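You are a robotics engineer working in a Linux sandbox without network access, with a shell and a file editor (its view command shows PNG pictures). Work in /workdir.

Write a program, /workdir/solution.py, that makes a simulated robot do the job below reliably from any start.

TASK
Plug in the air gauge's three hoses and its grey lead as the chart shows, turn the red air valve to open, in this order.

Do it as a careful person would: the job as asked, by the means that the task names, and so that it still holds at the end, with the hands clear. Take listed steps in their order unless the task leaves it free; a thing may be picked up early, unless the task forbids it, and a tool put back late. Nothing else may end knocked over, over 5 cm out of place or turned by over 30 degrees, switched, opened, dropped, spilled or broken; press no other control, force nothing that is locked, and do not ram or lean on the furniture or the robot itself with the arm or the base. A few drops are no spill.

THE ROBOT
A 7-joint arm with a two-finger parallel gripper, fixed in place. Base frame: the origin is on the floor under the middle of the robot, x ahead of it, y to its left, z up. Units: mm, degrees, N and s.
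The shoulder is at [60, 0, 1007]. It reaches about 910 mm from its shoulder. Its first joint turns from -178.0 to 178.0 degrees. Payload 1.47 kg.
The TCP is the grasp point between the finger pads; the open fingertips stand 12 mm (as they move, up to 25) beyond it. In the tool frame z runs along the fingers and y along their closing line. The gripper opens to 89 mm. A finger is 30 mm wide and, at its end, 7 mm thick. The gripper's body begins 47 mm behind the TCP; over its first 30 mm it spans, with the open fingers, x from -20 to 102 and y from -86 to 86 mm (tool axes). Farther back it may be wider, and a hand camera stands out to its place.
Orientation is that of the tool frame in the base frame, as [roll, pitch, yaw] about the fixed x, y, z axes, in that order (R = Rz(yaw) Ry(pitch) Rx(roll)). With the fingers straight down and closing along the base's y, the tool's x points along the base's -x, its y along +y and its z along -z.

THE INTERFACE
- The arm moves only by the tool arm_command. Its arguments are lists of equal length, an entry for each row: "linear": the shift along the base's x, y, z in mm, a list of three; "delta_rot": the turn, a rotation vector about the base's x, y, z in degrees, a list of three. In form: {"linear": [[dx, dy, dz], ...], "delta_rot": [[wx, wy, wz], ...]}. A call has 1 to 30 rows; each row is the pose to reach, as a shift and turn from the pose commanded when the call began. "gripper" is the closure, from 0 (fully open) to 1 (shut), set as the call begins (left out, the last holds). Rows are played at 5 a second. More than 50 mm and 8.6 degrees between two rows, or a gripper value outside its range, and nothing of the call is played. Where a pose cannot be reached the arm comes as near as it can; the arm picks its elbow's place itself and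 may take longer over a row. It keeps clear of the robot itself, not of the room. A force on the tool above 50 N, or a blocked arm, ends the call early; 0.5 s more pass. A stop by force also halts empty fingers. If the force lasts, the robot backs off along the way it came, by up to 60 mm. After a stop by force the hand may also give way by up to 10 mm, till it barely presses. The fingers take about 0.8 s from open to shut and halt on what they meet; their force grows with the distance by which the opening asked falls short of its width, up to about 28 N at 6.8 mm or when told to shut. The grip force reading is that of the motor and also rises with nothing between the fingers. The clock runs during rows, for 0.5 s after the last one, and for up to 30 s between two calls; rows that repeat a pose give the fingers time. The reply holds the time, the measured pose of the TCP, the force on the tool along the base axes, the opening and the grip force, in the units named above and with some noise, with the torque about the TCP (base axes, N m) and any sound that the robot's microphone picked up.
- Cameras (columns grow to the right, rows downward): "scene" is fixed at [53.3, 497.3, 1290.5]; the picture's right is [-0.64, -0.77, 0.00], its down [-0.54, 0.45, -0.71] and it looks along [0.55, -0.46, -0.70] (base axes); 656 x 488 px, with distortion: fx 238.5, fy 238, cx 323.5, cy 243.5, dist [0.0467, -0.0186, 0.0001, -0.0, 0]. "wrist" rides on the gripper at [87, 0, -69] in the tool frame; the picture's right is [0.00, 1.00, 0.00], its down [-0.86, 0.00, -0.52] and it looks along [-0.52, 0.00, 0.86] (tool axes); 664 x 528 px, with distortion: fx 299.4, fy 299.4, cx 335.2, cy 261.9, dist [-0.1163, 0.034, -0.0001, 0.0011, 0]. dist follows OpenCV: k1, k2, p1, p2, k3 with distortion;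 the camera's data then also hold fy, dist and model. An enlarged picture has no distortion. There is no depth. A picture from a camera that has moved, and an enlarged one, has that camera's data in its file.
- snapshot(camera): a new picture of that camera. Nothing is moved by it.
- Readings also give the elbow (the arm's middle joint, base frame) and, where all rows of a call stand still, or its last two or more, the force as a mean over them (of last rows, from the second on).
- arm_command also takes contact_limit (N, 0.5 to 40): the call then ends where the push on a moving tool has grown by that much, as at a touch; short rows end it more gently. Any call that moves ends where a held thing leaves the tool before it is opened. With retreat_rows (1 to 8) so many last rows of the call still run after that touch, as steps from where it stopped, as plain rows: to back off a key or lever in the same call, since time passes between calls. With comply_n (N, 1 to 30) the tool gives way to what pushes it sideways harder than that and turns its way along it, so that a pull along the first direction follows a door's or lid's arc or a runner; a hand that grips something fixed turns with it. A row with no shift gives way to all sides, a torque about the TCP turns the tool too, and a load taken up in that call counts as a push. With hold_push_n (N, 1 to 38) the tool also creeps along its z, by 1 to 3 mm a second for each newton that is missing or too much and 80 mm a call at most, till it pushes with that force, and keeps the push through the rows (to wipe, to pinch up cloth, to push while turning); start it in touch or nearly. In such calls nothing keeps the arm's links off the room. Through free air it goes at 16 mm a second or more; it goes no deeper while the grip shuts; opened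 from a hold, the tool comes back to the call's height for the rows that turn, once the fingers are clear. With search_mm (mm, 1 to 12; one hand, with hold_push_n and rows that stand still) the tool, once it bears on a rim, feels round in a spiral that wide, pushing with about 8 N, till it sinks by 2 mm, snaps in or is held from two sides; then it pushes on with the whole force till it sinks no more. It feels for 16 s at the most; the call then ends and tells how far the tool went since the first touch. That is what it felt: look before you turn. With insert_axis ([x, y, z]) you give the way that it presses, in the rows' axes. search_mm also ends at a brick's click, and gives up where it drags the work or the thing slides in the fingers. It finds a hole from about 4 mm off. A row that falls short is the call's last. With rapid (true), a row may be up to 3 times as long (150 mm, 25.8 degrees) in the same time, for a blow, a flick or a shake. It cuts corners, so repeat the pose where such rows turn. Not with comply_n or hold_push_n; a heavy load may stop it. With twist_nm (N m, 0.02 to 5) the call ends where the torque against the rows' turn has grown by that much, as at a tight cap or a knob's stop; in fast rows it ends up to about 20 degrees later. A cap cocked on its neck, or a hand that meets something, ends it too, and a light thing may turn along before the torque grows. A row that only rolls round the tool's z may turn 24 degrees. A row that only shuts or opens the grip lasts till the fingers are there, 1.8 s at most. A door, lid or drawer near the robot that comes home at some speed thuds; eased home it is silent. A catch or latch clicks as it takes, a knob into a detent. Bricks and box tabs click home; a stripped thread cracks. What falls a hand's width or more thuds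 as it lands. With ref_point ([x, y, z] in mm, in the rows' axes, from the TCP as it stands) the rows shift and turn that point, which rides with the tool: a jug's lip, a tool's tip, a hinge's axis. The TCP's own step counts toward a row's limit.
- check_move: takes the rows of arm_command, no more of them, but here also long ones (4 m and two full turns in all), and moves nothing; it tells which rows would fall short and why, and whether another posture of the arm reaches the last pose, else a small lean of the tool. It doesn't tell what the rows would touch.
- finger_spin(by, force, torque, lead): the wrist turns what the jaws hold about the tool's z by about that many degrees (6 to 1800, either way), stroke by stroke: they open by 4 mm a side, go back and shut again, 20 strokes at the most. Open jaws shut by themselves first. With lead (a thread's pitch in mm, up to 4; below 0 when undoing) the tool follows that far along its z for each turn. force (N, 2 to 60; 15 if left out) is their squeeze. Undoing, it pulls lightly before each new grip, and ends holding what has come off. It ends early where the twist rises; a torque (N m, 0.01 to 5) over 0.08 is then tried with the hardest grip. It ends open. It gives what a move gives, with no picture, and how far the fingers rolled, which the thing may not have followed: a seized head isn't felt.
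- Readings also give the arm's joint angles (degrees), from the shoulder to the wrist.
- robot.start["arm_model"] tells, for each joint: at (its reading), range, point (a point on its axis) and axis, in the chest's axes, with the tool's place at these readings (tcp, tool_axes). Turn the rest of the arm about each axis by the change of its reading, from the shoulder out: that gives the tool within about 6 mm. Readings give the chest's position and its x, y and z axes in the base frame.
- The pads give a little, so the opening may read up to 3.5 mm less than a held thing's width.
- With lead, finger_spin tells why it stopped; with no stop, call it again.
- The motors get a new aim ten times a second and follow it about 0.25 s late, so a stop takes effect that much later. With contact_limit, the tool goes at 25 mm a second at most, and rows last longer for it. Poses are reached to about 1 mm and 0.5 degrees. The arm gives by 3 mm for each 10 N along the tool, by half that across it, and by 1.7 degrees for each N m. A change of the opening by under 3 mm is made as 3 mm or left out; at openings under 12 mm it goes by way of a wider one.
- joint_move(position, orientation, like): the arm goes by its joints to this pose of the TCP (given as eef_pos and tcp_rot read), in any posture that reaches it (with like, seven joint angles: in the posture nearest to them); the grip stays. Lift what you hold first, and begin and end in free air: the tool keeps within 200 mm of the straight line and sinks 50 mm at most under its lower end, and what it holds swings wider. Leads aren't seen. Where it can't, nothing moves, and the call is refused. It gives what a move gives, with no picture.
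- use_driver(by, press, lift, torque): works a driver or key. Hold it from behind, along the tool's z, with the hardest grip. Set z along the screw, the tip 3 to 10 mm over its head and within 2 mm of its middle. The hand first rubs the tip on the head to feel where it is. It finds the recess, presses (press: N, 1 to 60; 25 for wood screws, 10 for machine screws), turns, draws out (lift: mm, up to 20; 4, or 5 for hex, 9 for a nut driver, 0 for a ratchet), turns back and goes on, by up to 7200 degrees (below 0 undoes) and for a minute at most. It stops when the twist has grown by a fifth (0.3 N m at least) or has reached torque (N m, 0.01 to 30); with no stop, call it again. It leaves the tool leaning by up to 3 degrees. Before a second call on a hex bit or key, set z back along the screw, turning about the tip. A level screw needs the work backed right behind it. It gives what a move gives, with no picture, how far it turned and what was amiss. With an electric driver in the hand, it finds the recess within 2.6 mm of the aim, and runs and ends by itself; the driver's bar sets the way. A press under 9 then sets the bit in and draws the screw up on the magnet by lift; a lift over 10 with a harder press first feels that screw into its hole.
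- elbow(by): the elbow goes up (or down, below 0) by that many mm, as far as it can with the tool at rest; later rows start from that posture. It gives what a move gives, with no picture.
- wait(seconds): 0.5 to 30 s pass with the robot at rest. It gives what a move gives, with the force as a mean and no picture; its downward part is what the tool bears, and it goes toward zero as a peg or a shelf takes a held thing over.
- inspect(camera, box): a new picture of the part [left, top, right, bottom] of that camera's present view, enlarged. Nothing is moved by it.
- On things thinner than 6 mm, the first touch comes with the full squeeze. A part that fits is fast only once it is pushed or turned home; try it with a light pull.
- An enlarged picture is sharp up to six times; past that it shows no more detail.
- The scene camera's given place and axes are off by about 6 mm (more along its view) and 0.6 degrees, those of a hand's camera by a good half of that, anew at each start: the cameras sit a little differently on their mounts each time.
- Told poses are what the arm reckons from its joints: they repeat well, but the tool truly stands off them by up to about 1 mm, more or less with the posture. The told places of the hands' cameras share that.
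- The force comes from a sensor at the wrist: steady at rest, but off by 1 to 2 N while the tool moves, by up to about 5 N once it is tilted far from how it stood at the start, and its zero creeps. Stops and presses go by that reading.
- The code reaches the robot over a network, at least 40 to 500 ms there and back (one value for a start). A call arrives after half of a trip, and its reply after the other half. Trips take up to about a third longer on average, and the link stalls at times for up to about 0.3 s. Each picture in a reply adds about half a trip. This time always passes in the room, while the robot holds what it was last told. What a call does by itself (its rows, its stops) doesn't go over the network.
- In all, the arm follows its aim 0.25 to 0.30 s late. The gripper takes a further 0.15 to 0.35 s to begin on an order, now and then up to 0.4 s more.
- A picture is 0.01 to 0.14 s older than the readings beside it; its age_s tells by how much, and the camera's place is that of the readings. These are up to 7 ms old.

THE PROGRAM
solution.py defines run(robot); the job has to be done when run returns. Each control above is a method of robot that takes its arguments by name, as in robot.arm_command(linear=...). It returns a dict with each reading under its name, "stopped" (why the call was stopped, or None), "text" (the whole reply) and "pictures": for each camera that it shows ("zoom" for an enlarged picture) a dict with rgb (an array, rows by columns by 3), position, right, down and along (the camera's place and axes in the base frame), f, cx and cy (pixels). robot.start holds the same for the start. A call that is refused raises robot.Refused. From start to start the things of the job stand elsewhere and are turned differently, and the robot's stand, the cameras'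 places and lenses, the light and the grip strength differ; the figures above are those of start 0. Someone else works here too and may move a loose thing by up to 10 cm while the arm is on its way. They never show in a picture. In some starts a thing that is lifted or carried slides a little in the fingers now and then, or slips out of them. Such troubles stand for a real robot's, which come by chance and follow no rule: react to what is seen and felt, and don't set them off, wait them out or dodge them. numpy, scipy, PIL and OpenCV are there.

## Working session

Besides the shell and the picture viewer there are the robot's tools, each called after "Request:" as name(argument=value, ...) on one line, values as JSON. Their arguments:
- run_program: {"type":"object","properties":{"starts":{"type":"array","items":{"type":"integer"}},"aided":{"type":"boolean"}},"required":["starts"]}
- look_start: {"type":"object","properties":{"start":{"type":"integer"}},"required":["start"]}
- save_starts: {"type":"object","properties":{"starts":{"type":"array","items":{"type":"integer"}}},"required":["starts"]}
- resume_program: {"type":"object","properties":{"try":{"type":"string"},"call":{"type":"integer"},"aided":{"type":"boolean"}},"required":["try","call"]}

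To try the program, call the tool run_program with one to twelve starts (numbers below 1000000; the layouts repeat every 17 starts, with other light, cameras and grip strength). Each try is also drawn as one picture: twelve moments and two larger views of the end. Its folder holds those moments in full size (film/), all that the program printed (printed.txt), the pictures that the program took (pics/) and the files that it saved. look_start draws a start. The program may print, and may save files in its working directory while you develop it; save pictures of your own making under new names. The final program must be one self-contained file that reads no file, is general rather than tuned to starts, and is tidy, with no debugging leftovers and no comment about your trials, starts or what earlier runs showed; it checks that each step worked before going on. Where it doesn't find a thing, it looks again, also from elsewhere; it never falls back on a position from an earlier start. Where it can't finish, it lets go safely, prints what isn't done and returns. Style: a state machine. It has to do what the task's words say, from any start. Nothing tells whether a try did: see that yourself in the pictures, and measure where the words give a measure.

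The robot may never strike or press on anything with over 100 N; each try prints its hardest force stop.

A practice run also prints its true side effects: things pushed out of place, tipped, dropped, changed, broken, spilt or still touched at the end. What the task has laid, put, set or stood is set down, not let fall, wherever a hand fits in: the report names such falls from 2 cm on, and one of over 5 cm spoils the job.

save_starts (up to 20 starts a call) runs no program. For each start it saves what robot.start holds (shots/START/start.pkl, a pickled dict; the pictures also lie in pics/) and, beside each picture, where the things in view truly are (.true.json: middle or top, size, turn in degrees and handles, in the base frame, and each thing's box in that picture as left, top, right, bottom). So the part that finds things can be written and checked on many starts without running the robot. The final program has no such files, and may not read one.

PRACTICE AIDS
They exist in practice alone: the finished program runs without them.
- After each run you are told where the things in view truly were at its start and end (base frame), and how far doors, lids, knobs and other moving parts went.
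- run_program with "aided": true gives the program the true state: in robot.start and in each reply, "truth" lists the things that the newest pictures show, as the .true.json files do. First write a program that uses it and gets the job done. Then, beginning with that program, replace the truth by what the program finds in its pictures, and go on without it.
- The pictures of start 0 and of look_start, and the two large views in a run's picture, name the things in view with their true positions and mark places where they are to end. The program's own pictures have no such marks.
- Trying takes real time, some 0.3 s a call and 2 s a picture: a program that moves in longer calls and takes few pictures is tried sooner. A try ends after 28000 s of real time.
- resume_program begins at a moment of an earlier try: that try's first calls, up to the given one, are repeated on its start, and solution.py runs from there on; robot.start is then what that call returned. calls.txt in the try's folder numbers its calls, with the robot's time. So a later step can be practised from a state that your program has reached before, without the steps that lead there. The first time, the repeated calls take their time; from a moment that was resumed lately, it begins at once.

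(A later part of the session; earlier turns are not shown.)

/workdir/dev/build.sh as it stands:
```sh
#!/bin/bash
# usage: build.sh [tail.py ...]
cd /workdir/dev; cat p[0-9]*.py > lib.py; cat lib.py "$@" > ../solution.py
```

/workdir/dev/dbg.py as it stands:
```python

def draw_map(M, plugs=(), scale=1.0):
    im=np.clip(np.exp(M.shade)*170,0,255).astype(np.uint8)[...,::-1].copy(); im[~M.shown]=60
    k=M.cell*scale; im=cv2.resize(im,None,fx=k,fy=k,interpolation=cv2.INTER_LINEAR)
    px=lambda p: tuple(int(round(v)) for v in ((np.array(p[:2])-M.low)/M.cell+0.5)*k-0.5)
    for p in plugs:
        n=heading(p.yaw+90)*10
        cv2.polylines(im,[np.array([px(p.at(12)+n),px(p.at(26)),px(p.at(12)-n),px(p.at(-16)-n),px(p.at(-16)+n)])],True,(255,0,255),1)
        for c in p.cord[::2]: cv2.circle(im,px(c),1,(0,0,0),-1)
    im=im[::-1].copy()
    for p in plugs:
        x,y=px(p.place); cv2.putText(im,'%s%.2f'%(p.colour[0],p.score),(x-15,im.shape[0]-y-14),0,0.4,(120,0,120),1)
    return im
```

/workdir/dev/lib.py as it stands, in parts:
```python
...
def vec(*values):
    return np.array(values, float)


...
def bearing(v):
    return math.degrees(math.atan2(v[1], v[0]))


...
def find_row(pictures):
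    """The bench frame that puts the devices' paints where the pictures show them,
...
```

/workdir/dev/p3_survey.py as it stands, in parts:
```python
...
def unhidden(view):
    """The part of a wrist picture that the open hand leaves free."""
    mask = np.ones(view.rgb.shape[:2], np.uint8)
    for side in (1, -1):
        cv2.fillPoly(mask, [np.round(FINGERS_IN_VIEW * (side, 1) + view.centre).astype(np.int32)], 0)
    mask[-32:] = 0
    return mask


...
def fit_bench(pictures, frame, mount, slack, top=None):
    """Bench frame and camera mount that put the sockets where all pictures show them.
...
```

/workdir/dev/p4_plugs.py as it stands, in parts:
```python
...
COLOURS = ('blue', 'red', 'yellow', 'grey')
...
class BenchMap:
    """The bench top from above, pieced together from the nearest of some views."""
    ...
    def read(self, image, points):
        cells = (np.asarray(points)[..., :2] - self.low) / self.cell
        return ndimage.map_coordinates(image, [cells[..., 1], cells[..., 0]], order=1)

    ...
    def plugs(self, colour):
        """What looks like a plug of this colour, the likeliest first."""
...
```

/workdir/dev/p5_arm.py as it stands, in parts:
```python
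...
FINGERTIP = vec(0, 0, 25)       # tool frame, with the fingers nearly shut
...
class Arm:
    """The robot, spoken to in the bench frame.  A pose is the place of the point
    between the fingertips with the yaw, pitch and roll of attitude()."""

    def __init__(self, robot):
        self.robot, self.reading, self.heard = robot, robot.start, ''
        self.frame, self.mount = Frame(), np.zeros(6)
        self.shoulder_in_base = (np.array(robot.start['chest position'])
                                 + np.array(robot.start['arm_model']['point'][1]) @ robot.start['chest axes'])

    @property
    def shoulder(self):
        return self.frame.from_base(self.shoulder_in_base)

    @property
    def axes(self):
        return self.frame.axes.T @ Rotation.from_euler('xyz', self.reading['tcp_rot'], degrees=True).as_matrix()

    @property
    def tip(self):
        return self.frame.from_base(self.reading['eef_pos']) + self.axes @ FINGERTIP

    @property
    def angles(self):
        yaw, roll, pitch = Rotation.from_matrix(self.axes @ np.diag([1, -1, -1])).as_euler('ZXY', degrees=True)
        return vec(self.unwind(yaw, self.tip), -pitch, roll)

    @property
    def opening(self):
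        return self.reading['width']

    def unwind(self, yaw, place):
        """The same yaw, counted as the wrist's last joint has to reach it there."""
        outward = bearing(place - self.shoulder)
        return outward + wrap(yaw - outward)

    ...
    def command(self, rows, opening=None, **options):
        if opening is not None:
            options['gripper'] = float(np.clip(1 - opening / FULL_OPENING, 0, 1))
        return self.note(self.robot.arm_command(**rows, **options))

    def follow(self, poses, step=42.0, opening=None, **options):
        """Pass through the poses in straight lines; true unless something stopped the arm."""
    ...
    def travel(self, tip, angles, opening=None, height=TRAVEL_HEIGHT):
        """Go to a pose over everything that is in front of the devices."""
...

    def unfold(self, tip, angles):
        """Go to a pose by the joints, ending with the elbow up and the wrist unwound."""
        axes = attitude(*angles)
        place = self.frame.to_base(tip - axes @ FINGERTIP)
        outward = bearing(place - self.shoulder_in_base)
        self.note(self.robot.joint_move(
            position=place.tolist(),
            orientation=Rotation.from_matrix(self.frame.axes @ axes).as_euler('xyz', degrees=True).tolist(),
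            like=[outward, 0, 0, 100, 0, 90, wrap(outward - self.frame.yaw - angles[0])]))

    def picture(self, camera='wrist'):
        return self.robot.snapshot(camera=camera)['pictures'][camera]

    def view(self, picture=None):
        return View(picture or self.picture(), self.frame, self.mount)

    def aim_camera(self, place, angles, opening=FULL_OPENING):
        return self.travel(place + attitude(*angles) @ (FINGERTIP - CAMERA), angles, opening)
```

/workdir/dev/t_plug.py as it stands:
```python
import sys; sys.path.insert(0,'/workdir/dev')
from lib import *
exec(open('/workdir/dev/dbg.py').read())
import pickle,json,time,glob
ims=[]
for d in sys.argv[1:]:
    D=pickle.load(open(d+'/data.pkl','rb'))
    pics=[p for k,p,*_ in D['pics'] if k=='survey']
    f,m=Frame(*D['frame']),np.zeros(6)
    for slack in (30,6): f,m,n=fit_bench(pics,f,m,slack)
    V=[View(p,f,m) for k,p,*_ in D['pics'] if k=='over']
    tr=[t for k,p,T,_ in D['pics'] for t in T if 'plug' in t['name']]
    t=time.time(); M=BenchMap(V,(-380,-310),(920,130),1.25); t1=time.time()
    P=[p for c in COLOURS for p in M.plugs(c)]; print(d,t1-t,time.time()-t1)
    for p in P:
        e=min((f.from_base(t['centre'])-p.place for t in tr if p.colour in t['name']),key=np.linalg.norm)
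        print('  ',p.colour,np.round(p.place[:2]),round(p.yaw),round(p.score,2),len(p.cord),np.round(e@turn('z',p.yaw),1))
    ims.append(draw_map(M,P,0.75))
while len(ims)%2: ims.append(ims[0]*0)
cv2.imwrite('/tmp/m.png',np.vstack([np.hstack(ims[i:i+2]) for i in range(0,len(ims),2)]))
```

View /tmp/m.png

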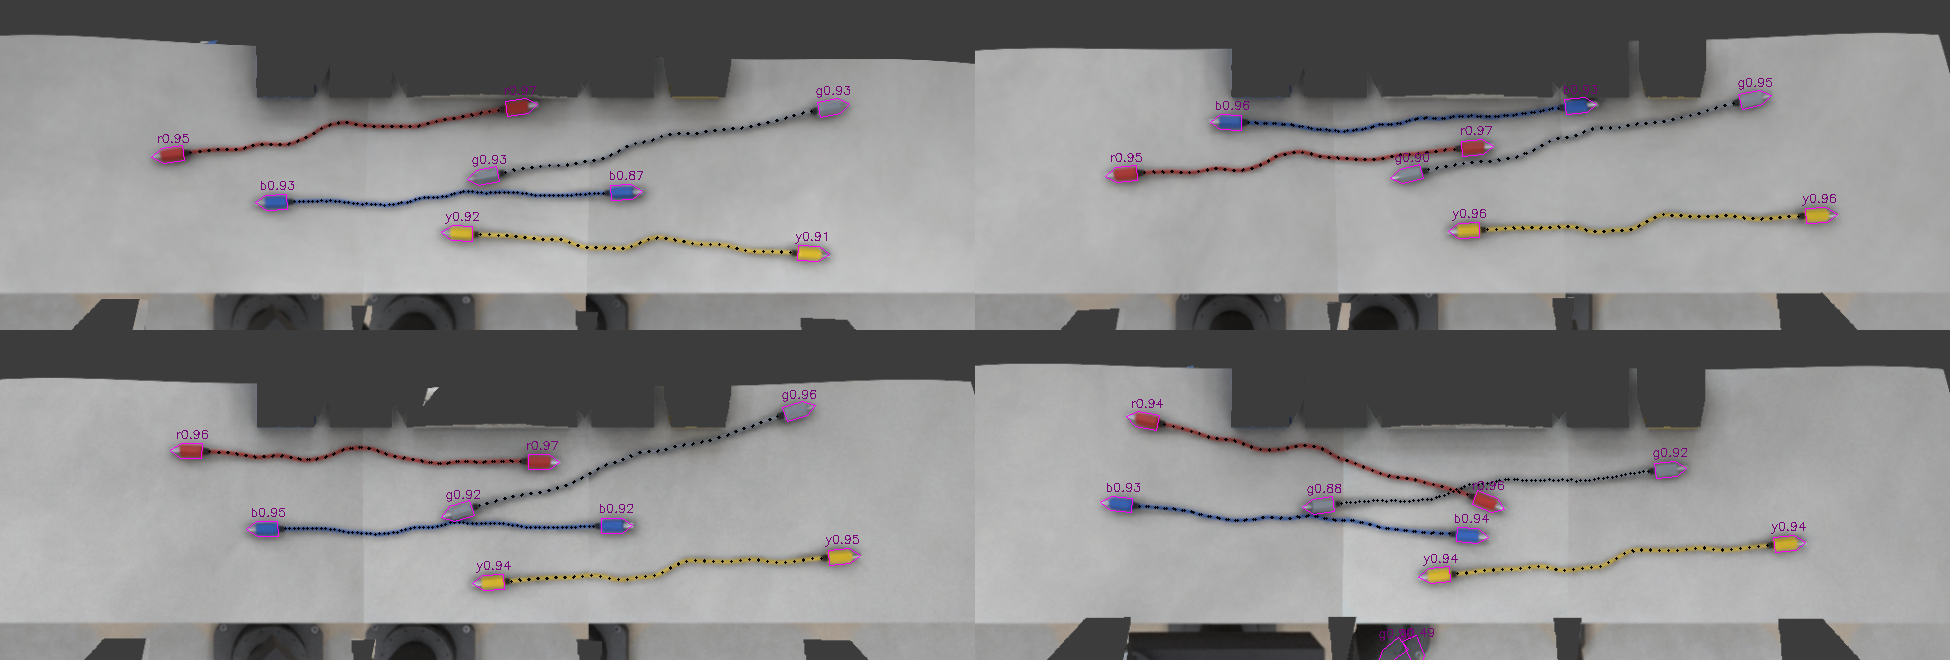

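```bash
cd /workdir
python3 - <<'E'
import re
p='/workdir/dev/p3_survey.py'; s=open(p).read()
s=s.replace('''    """The part of a wrist picture that the open hand leaves free."""
    mask = np.ones(view.rgb.shape[:2], np.uint8)
''','''    """The part of a wrist picture that the hand leaves free."""
    mask = np.ones(view.rgb.shape[:2], np.uint8)
    if view.picture.get('opening', 89) < 80:
        mask[round(view.centre[1]) + 22:] = 0
''')
open(p,'w').write(s)
p='/workdir/dev/p5_arm.py'; s=open(p).read()
s=s.replace('''        return self.robot.snapshot(camera=camera)['pictures'][camera]
''','''        return dict(self.robot.snapshot(camera=camera)['pictures'][camera], opening=self.opening)
''')
s=s.replace('''        self.shoulder_in_base = (np.array(robot.start['chest position'])
                                 + np.array(robot.start['arm_model']['point'][1]) @ robot.start['chest axes'])
''','''        self.rest_force = np.zeros(3)
        model = robot.start['arm_model']
        _, shoulder, _, elbow, _, wrist, flange = np.array(model['point'])
        self.shoulder_in_base = np.array(robot.start['chest position']) + shoulder @ robot.start['chest axes']
        self.stretch = np.linalg.norm(elbow - shoulder) + np.linalg.norm(wrist - elbow)
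        self.hand_length = abs((model['tcp'] - wrist) @ model['axis'][6]) + FINGERTIP[2]
        self.wrist_offset = np.linalg.norm(np.cross(flange - wrist, model['axis'][6]))
''')
s=s.replace('''    def unwind(self''','''    @property
    def force(self):
        """The force on the hand, over that at the last tare."""
        return self.frame.axes.T @ self.reading.get('mean force', self.reading['wrist_force']) - self.rest_force

    def spare_reach(self, tip, axes):
        """By how much the arm could still stretch at this pose."""
        span = tip - self.hand_length * axes[:, 2] - self.shoulder
        along = span @ axes[:, 2]
        return self.stretch - math.hypot(along, np.linalg.norm(span - along * axes[:, 2]) - self.wrist_offset)

    def unwind(self''')
s=s.replace('''    def unfold(self''','''    def nudge(self, shift=(0, 0, 0), rows=1, rest=2, opening=None, **options):
        """Move the arm's aim by a shift in even rows, then stand still."""
        shift = self.frame.axes @ np.array(shift, float)
        linear = [(shift * min(1, (k + 1) / rows)).tolist() for k in range(rows + rest)]
        return self.command({'linear': linear, 'delta_rot': [[0, 0, 0]] * len(linear)}, opening, **options)

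    def tare(self):
        if 'mean force' not in self.reading:
            self.nudge()
        self.rest_force = self.rest_force + self.force

    def settle(self, tip, angles, within=0.5):
        for _ in range(3):
            if np.linalg.norm(self.tip - tip) < within and np.abs(self.angles - angles).max() < 0.7:
                break
            self.follow([(tip, angles)])

    def unfold(self''')
open(p,'w').write(s)
E
cat > dev/x_cord.py <<'E'

import pickle
SURVEY=[(40,-140,215,(180,20,-15)),(120,-140,215,(0,20,12)),(140,-90,215,(90,22,0)),(330,-140,215,(160,15,-18)),(330,-130,215,(90,32,0)),(500,-150,215,(90,42,0)),(480,-140,215,(0,22,18))]
def run(robot):
    arm=Arm(robot)
    arm.frame,q=find_row(list(robot.start['pictures'].values()))
    def log(*a): print(*a,arm.reading['t'],np.round(arm.tip,1),np.round(arm.angles,1),np.round(arm.reading['joint angles']),'F',np.round(arm.force,1),'w',arm.opening,arm.reading['stopped'],[l for l in arm.reading['text'].splitlines() if 'short' in l])
    arm.unfold(vec(200,-160,220),(90,10,0)); pics=[]
    for s,y,z,a in SURVEY:
        arm.aim_camera(vec(s,y,z),a); pics.append(arm.picture()); log('survey')
    for slack in (30,6): arm.frame,arm.mount,n=fit_bench(pics,arm.frame,arm.mount,slack)
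    print(n,arm.frame.origin,arm.frame.yaw,arm.mount)
    k=[0]
    def look():
        V=[]
        for s in (580,270,-40):
            arm.aim_camera(vec(s,-120,330),(90,22,0)); V.append(arm.view())
        M=BenchMap(V,(-380,-280),(920,130),1.25); P=[p for c in COLOURS for p in M.plugs(c) if len(p.cord)>5]
        cv2.imwrite('map%d.png'%k[0],draw_map(M,P,0.75)); k[0]+=1
        print([(p.colour,np.round(p.place[:2]).tolist(),round(p.yaw)) for p in P])
        return M,P
    M,P=look()
    def grip_cord(p,L):
        i=round(L/6); c=p.cord[i]; yaw=bearing(p.cord[i-2]-p.cord[i+2]); a=vec(arm.unwind(yaw,c),0,0)
        arm.travel(vec(c[0],c[1],12),a,22); log('above')
        arm.nudge((0,0,-15),rows=10,rest=0,contact_limit=2.5); log('touch')
        arm.nudge(); log('rest')
        arm.follow([(arm.tip+(0,0,0.7),a)]); log('up')
        arm.nudge(rest=4,opening=0); log('shut'); arm.picture()
        return a
    def put(a):
        arm.follow([(vec(*arm.tip[:2],2),a)]); log('down'); arm.picture(); arm.nudge(rest=3,opening=22)
    b=min((p for p in P if p.colour=='blue'),key=lambda p:p.place[0])
    a=grip_cord(b,100); t=arm.tip
    arm.follow([(t+(0,0,12),a),(t+(0,-70,12),a)],step=15); log('moved'); put(a)
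    y=max((p for p in P if p.colour=='yellow'),key=lambda p:p.place[0])
    a=grip_cord(y,160); t=arm.tip
    arm.follow([(t+(0,0,12),a),(t+(-150,0,12),a)],step=15); log('moved'); put(a)
    M,P=look()
    y=max((p for p in P if p.colour=='yellow'),key=lambda p:p.place[0])
    a=grip_cord(y,100); t=arm.tip
    arm.follow([(t+(0,0,12),a),(t+(0,0,12),a+(40,0,0))],step=15); log('moved'); put(a+(40,0,0))
    b=min((p for p in P if p.colour=='red'),key=lambda p:p.place[0])
    a=grip_cord(b,30); t=arm.tip
    arm.follow([(t+(0,0,20),a),(t+(0,-60,20),a)],step=15); log('moved'); put(a)
    M,P=look()
E
dev/build.sh dbg.py x_cord.py
```

```text
(no output)
```

Request:
run_program(starts=[3,7], aided=true)

```text
start 3: the program ran to its end; ended at 163 s after 75 calls; force stops 0; side effects: none; picture: runs/012_start3/film.png
truly, at the start (base frame, mm): blue hose middle [441.0, 168.0, 743.0]; blue hose plug middle [271.0, 328.0, 747.0], turned 47.0 degrees; blue hose plug middle [611.0, 7.0, 747.0], turned 47.0 degrees; red hose middle [405.0, 329.0, 743.0]; red hose plug middle [219.0, 470.0, 747.0], turned 53.0 degrees; red hose plug middle [591.0, 187.0, 747.0], turned 53.0 degrees; yellow hose middle [572.0, -52.0, 743.0]; yellow hose plug middle [417.0, 123.0, 747.0], turned 42.0 degrees; yellow hose plug middle [728.0, -227.0, 747.0], turned 42.0 degrees; grey lead middle [689.0, 23.0, 743.0]; grey lead plug middle [495.0, 153.0, 747.0], turned 56.0 degrees; grey lead plug middle [884.0, -107.0, 747.0], turned 56.0 degrees; red air valve middle [450.0, 486.0, 825.0], turned to 0.0 degrees (shut 0.0, open 90.0)
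truly, at the end (base frame, mm): blue hose middle [392.0, 163.0, 743.0]; blue hose plug middle [210.0, 309.0, 747.0], turned 50.0 degrees; blue hose plug middle [584.0, 28.0, 747.0], turned 58.0 degrees; red hose middle [378.0, 312.0, 743.0]; red hose plug middle [179.0, 430.0, 747.0], turned 51.0 degrees; red hose plug middle [581.0, 196.0, 747.0], turned 56.0 degrees; yellow hose middle [462.0, 42.0, 743.0]; yellow hose plug middle [306.0, 205.0, 747.0], turned 34.0 degrees; yellow hose plug middle [670.0, -48.0, 747.0], turned 80.0 degrees; grey lead middle [689.0, 23.0, 743.0]; grey lead plug middle [495.0, 153.0, 747.0], turned 56.0 degrees; grey lead plug middle [884.0, -107.0, 747.0], turned 56.0 degrees; red air valve middle [450.0, 486.0, 825.0], turned to 0.0 degrees (shut 0.0, open 90.0)
truly, parts that move: red air valve turns from 0 (shut) to 90 (open) degrees: 0 at the start, 0 to 0 on the way, 0 at the end
153.0, -77.0], -172), ('yellow', [549.0, -206.0], -4), ('yellow', [85.0, -201.0], -175), ('grey', [726.0, -15.0], 12), ('grey', [268.0, -105.0], -169)]
above 113.0 [ 422.1 -192.7   11.8] [-2.3  0.1 -0.1] [-22.  22.  20. 125. -13.  35.  55.] F [ 0.2 -0.2 -0.1] w 21.6 None []
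touch 115.9 [ 422.4 -192.9    1.4] [-2.2  0.1 -0.1] [-22.  24.  19. 125. -14.  34.  55.] F [0.1 0.2 0.6] w 21.6 stopped in row 10: the force on the tool changed by as much as was asked; the commanded pose now lies on the row's line, as far along as the tool got []
rest 117.4 [ 422.4 -192.9    1.4] [-2.2  0.1 -0.1] [-22.  24.  19. 125. -14.  34.  55.] F [-0.   0.1  0.3] w 21.6 None []
up 118.8 [ 422.6 -192.9    2.5] [-2.2  0.1 -0.1] [-22.  23.  19. 125. -14.  34.  55.] F [0.  0.  0.1] w 21.6 None []
shut 121.1 [ 422.9 -192.5    2.6] [-2.2  0.2  0. ] [-22.  23.  19. 125. -14.  34.  55.] F [-0.  -0.   0.9] w 4.0 None []
moved 124.2 [ 423.1 -192.7   14.1] [37.6 -0.1  0.1] [-29.  23.  26. 124. -17.  36.  17.] F [ 0.2 -0.4  0.6] w 4.0 None []
down 125.5 [ 422.5 -192.6    2.6] [37.6 -0.1  0. ] [-28.  24.  25. 124. -18.  35.  18.] F [-0.1 -0.5  0.9] w 3.6 None []
above 134.8 [-97.2 -70.2  12.1] [ 1.842e+02 -1.000e-01  1.000e-01] [ 18.  30.  47. 124. -34.  40. -50.] F [ 0.1 -0.1  0. ] w 21.6 None []
touch 137.5 [-96.6 -70.    1.2] [ 1.842e+02 -1.000e-01  0.000e+00] [ 19.  31.  46. 124. -36.  39. -49.] F [0.1 0.  0. ] w 21.6 stopped in row 9: the force on the tool changed by as much as was asked; the commanded pose now lies on the row's line, as far along as the tool got []
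rest 139.1 [-97.6 -70.4   1.5] [ 1.842e+02 -1.000e-01  0.000e+00] [ 20.  31.  46. 124. -36.  39. -49.] F [ 0.1 -0.1 -0.1] w 21.6 None []
up 140.5 [-97.4 -70.5   2.2] [ 1.842e+02 -1.000e-01  0.000e+00] [ 19.  31.  46. 124. -36.  39. -49.] F [-0.1 -0.4 -0.2] w 21.6 None []
shut 143.1 [-97.4 -70.5   2.1] [ 1.842e+02 -1.000e-01  0.000e+00] [ 19.  31.  46. 124. -36.  39. -49.] F [-0.2 -0.4 -0.2] w 4.3 None []
moved 146.2 [ -97.2 -130.2   22.1] [1.837e+02 3.000e-01 1.000e-01] [ 11.  19.  55. 137. -27.  35. -51.] F [ 0.3 -0.7 -0.4] w 4.3 None []
down 147.4 [ -96.9 -129.9    1.8] [ 1.842e+02 -1.000e-01 -1.000e-01] [ 15.  22.  50. 137. -33.  33. -48.] F [ 0.1 -0.6  0.1] w 4.3 None []
[('blue', [417.0, -131.0], 13), ('blue', [-44.0, -197.0], -175), ('red', [297.0, -15.0], 11), ('red', [-153.0, -133.0], -174), ('yellow', [97.0, -202.0], 169), ('yellow', [531.0, -125.0], 35), ('grey', [726.0, -15.0], 12), ('grey', [268.0, -105.0], -170)]

start 7: the program ran to its end; ended at 152 s after 75 calls; force stops 0; side effects: none; picture: runs/012_start7/film.png
truly, at the start (base frame, mm): blue hose middle [432.0, 176.0, 743.0]; blue hose plug middle [265.0, 340.0, 747.0], turned 46.0 degrees; blue hose plug middle [599.0, 12.0, 747.0], turned 46.0 degrees; red hose middle [429.0, 314.0, 743.0]; red hose plug middle [268.0, 484.0, 747.0], turned 43.0 degrees; red hose plug middle [589.0, 143.0, 747.0], turned 43.0 degrees; yellow hose middle [605.0, -77.0, 743.0]; yellow hose plug middle [428.0, 76.0, 747.0], turned 49.0 degrees; yellow hose plug middle [782.0, -230.0, 747.0], turned 49.0 degrees; grey lead middle [671.0, 61.0, 743.0]; grey lead plug middle [466.0, 172.0, 747.0], turned 61.0 degrees; grey lead plug middle [877.0, -51.0, 747.0], turned 61.0 degrees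; red air valve middle [450.0, 486.0, 825.0], turned to 0.0 degrees (shut 0.0, open 90.0)
truly, at the end (base frame, mm): blue hose middle [397.0, 145.0, 743.0]; blue hose plug middle [222.0, 296.0, 747.0], turned 38.0 degrees; blue hose plug middle [594.0, 21.0, 747.0], turned 58.0 degrees; red hose middle [404.0, 294.0, 743.0]; red hose plug middle [225.0, 442.0, 747.0], turned 41.0 degrees; red hose plug middle [586.0, 147.0, 747.0], turned 45.0 degrees; yellow hose middle [494.0, 17.0, 743.0]; yellow hose plug middle [321.0, 165.0, 747.0], turned 43.0 degrees; yellow hose plug middle [708.0, -58.0, 747.0], turned 83.0 degrees; grey lead middle [671.0, 61.0, 743.0]; grey lead plug middle [466.0, 172.0, 747.0], turned 61.0 degrees; grey lead plug middle [877.0, -51.0, 747.0], turned 61.0 degrees; red air valve middle [450.0, 486.0, 825.0], turned to 0.0 degrees (shut 0.0, open 90.0)
truly, parts that move: red air valve turns from 0 (shut) to 90 (open) degrees: 0 at the start, 0 to 0 on the way, 0 at the end
red', [-127.0, -33.0], 179), ('yellow', [589.0, -183.0], 0), ('yellow', [125.0, -221.0], -167), ('grey', [681.0, 19.0], 16), ('grey', [233.0, -113.0], -163)]
above 105.6 [ 462.2 -179.8   11.7] [ 3.1 -0.1 -0.1] [-20.  27.  17. 116. -12.  38.  46.] F [-0.1 -0.2 -0.6] w 22.4 None []
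touch 108.3 [ 4.620e+02 -1.793e+02  2.000e-01] [ 3.1 -0.1 -0.1] [-20.  28.  16. 116. -13.  37.  47.] F [ 0.1 -0.1  0. ] w 22.4 stopped in row 10: the force on the tool changed by as much as was asked; the commanded pose now lies on the row's line, as far along as the tool got []
rest 109.8 [ 4.620e+02 -1.793e+02  3.000e-01] [ 3.1 -0.1 -0.1] [-20.  28.  16. 116. -13.  37.  47.] F [ 0.  -0.2 -0.3] w 22.4 None []
up 111.0 [ 4.621e+02 -1.793e+02  3.000e-01] [ 3.1 -0.  -0.1] [-20.  28.  16. 116. -13.  37.  47.] F [-0.1 -0.1 -0.4] w 22.4 None []
shut 113.4 [ 462.1 -178.8    1.6] [3.1 0.  0. ] [-20.  28.  16. 116. -13.  37.  47.] F [-0.2 -0.1  0. ] w 3.8 None []
moved 116.2 [ 462.  -178.8   13. ] [43.   0.   0.1] [-26.  28.  23. 116. -17.  39.  10.] F [-0.1 -0.1 -0.3] w 3.5 None []
down 117.4 [ 462.  -179.2    1.9] [43.   0.   0.1] [-26.  29.  23. 116. -18.  38.  10.] F [-0.7  0.4 -0.3] w 3.5 None []
above 126.0 [-71.8 -36.9  11.8] [1.738e+02 1.000e-01 2.000e-01] [ 16.  34.  47. 119. -36.  43. -43.] F [ 0.   0.1 -0.6] w 21.8 None []
touch 128.8 [-70.8 -36.    0.4] [1.738e+02 1.000e-01 2.000e-01] [ 17.  35.  46. 118. -38.  42. -42.] F [ 0.3 -0.1  0.1] w 21.8 stopped in row 10: the force on the tool changed by as much as was asked; the commanded pose now lies on the row's line, as far along as the tool got []
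rest 130.2 [-70.9 -36.    0.4] [1.738e+02 1.000e-01 2.000e-01] [ 17.  35.  46. 118. -38.  42. -42.] F [ 0.3 -0.1 -0.2] w 21.8 None []
up 131.3 [-70.6 -35.8   1.5] [173.8   0.2  -0.4] [ 17.  35.  46. 119. -38.  41. -42.] F [ 0.4 -0.2 -0.9] w 21.8 None []
shut 133.7 [-70.7 -35.9   1.4] [173.8   0.2  -0.3] [ 17.  35.  46. 119. -38.  41. -42.] F [ 0.2 -0.2 -0.7] w 4.5 None []
moved 136.3 [-71.  -96.2  21.5] [ 1.743e+02 -4.000e-01  1.000e-01] [ 10.  24.  53. 132. -32.  38. -43.] F [-0.  -0.3 -0.6] w 4.5 None []
down 137.5 [-71.3 -96.3   2.1] [1.738e+02 1.000e-01 1.000e-01] [ 12.  26.  50. 132. -35.  36. -40.] F [-0.1 -0.1 -0.6] w 4.5 None []
[('blue', [-26.0, -198.0], 173), ('blue', [430.0, -130.0], 12), ('red', [334.0, -46.0], 1), ('red', [-128.0, -93.0], 177), ('yellow', [566.0, -106.0], 38), ('yellow', [136.0, -219.0], 176), ('grey', [681.0, 20.0], 16), ('grey', [233.0, -113.0], -163)]
```

```bash
cd /workdir; head -9 runs/012_start3/printed.txt | cut -c1-200;  head -8 runs/012_start7/printed.txt | cut -c1-200; python3 - <<'E'
import cv2,numpy as np
cv2.imwrite('/tmp/m.png',np.hstack([np.vstack([cv2.imread(f'runs/012_start{s}/map{k}.png') for k in range(3)]) for s in (3,7)]))
E
```

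```text
survey 7.3 [  89.  -108.9  101.3] [180.4  20.  -15.2] [  21.   -8.   12.  148.   43.   37. -138.] F [-0.1 -0.1  0.3] w 88.7 None []
survey 16.1 [  69.6 -116.3   99.2] [-0.1 20.1 11.9] [-24. -40.  82. 148.  31.  36.  83.] F [-0.4 -0.3  0.3] w 88.7 None []
survey 20.9 [ 140.7 -134.7   95.8] [90.  21.9  0.1] [ 21. -17.  17. 163.  31.  14. -33.] F [ 0.  -0.4 -0.3] w 88.7 None []
survey 25.2 [ 398.4 -127.8  107.1] [160.   14.9 -17.9] [  13.    9.  -17.  127.   38.   41. -147.] F [ 0.2 -0.5  0.1] w 88.7 None []
survey 29.4 [ 329.  -153.9   88.9] [89.7 32.3 -0.2] [  20.   -5.  -14.  150.   68.   19. -100.] F [ 0.3 -0.3 -0.1] w 88.7 None []
survey 32.5 [ 500.3 -152.    87. ] [90.3 41.9  0.1] [   5.   19.  -23.  124.   76.   44. -120.] F [-0.4  0.1  0. ] w 88.7 None []
survey 37.5 [ 434.5 -102.9  101. ] [ 0.3 21.9 18.1] [ 64.  18. -56. 136.  34.   9.  31.] F [ 0.2 -0.6  0.1] w 88.7 None []
20 [383.51827144 416.30158407 738.88872314] -45.08809868566205 [-0.83545935 -2.22212557 -3.44092534  0.41803815 -0.00981578  0.00750743]
[('blue', [-14.0, -140.0], -178), ('blue', [449.0, -128.0], 1), ('red', [310.0, -14.0], 8), ('red', [-152.0, -77.0], -172), ('yellow', [233.0, -182.0], 176), ('yellow', [699.0, -209.0], -4), ('grey', 
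survey 7.6 [  89.8 -109.   100.8] [180.3  19.7 -14.7] [  21.   -9.   12.  148.   41.   38. -137.] F [ 0.1 -0.4  0.4] w 89.0 None []
survey 15.9 [  70.1 -116.   100.3] [-0.1 20.2 11.9] [-20. -38.  78. 149.  26.  35.  84.] F [-0.1  0.1 -0.1] w 89.0 None []
survey 20.3 [ 140.8 -135.4   94.4] [89.9 21.8 -0.2] [ 25. -18.  12. 163.  27.  15. -32.] F [ 0.1 -0.1 -0.1] w 89.0 None []
survey 24.4 [ 397.5 -127.4  108.1] [160.1  15.2 -17.6] [  18.   10.  -22.  125.   38.   44. -148.] F [-0.1 -0.1 -0.2] w 89.0 None []
survey 28.2 [ 330.7 -154.1   88.2] [89.9 31.7 -0.1] [ 25.  -5. -19. 150.  63.  20. -96.] F [ 0.1  0.1 -0.3] w 89.0 None []
survey 31.0 [ 499.6 -152.1   87.8] [90.  42.1  0.1] [  10.   20.  -28.  122.   76.   46. -120.] F [ 0.1 -0.3 -0.1] w 89.0 None []
survey 35.6 [ 434.3 -102.7  100.8] [ 0.1 22.1 17.9] [ 67.  19. -58. 134.  37.  10.  28.] F [ 0.1 -0.1 -0.3] w 89.0 None []
22 [379.34430153 416.92654065 739.45864753] -44.923779352156025 [-1.09413658 -0.96172972  3.97209307  0.08652501  0.18265921 -0.04948339]
```

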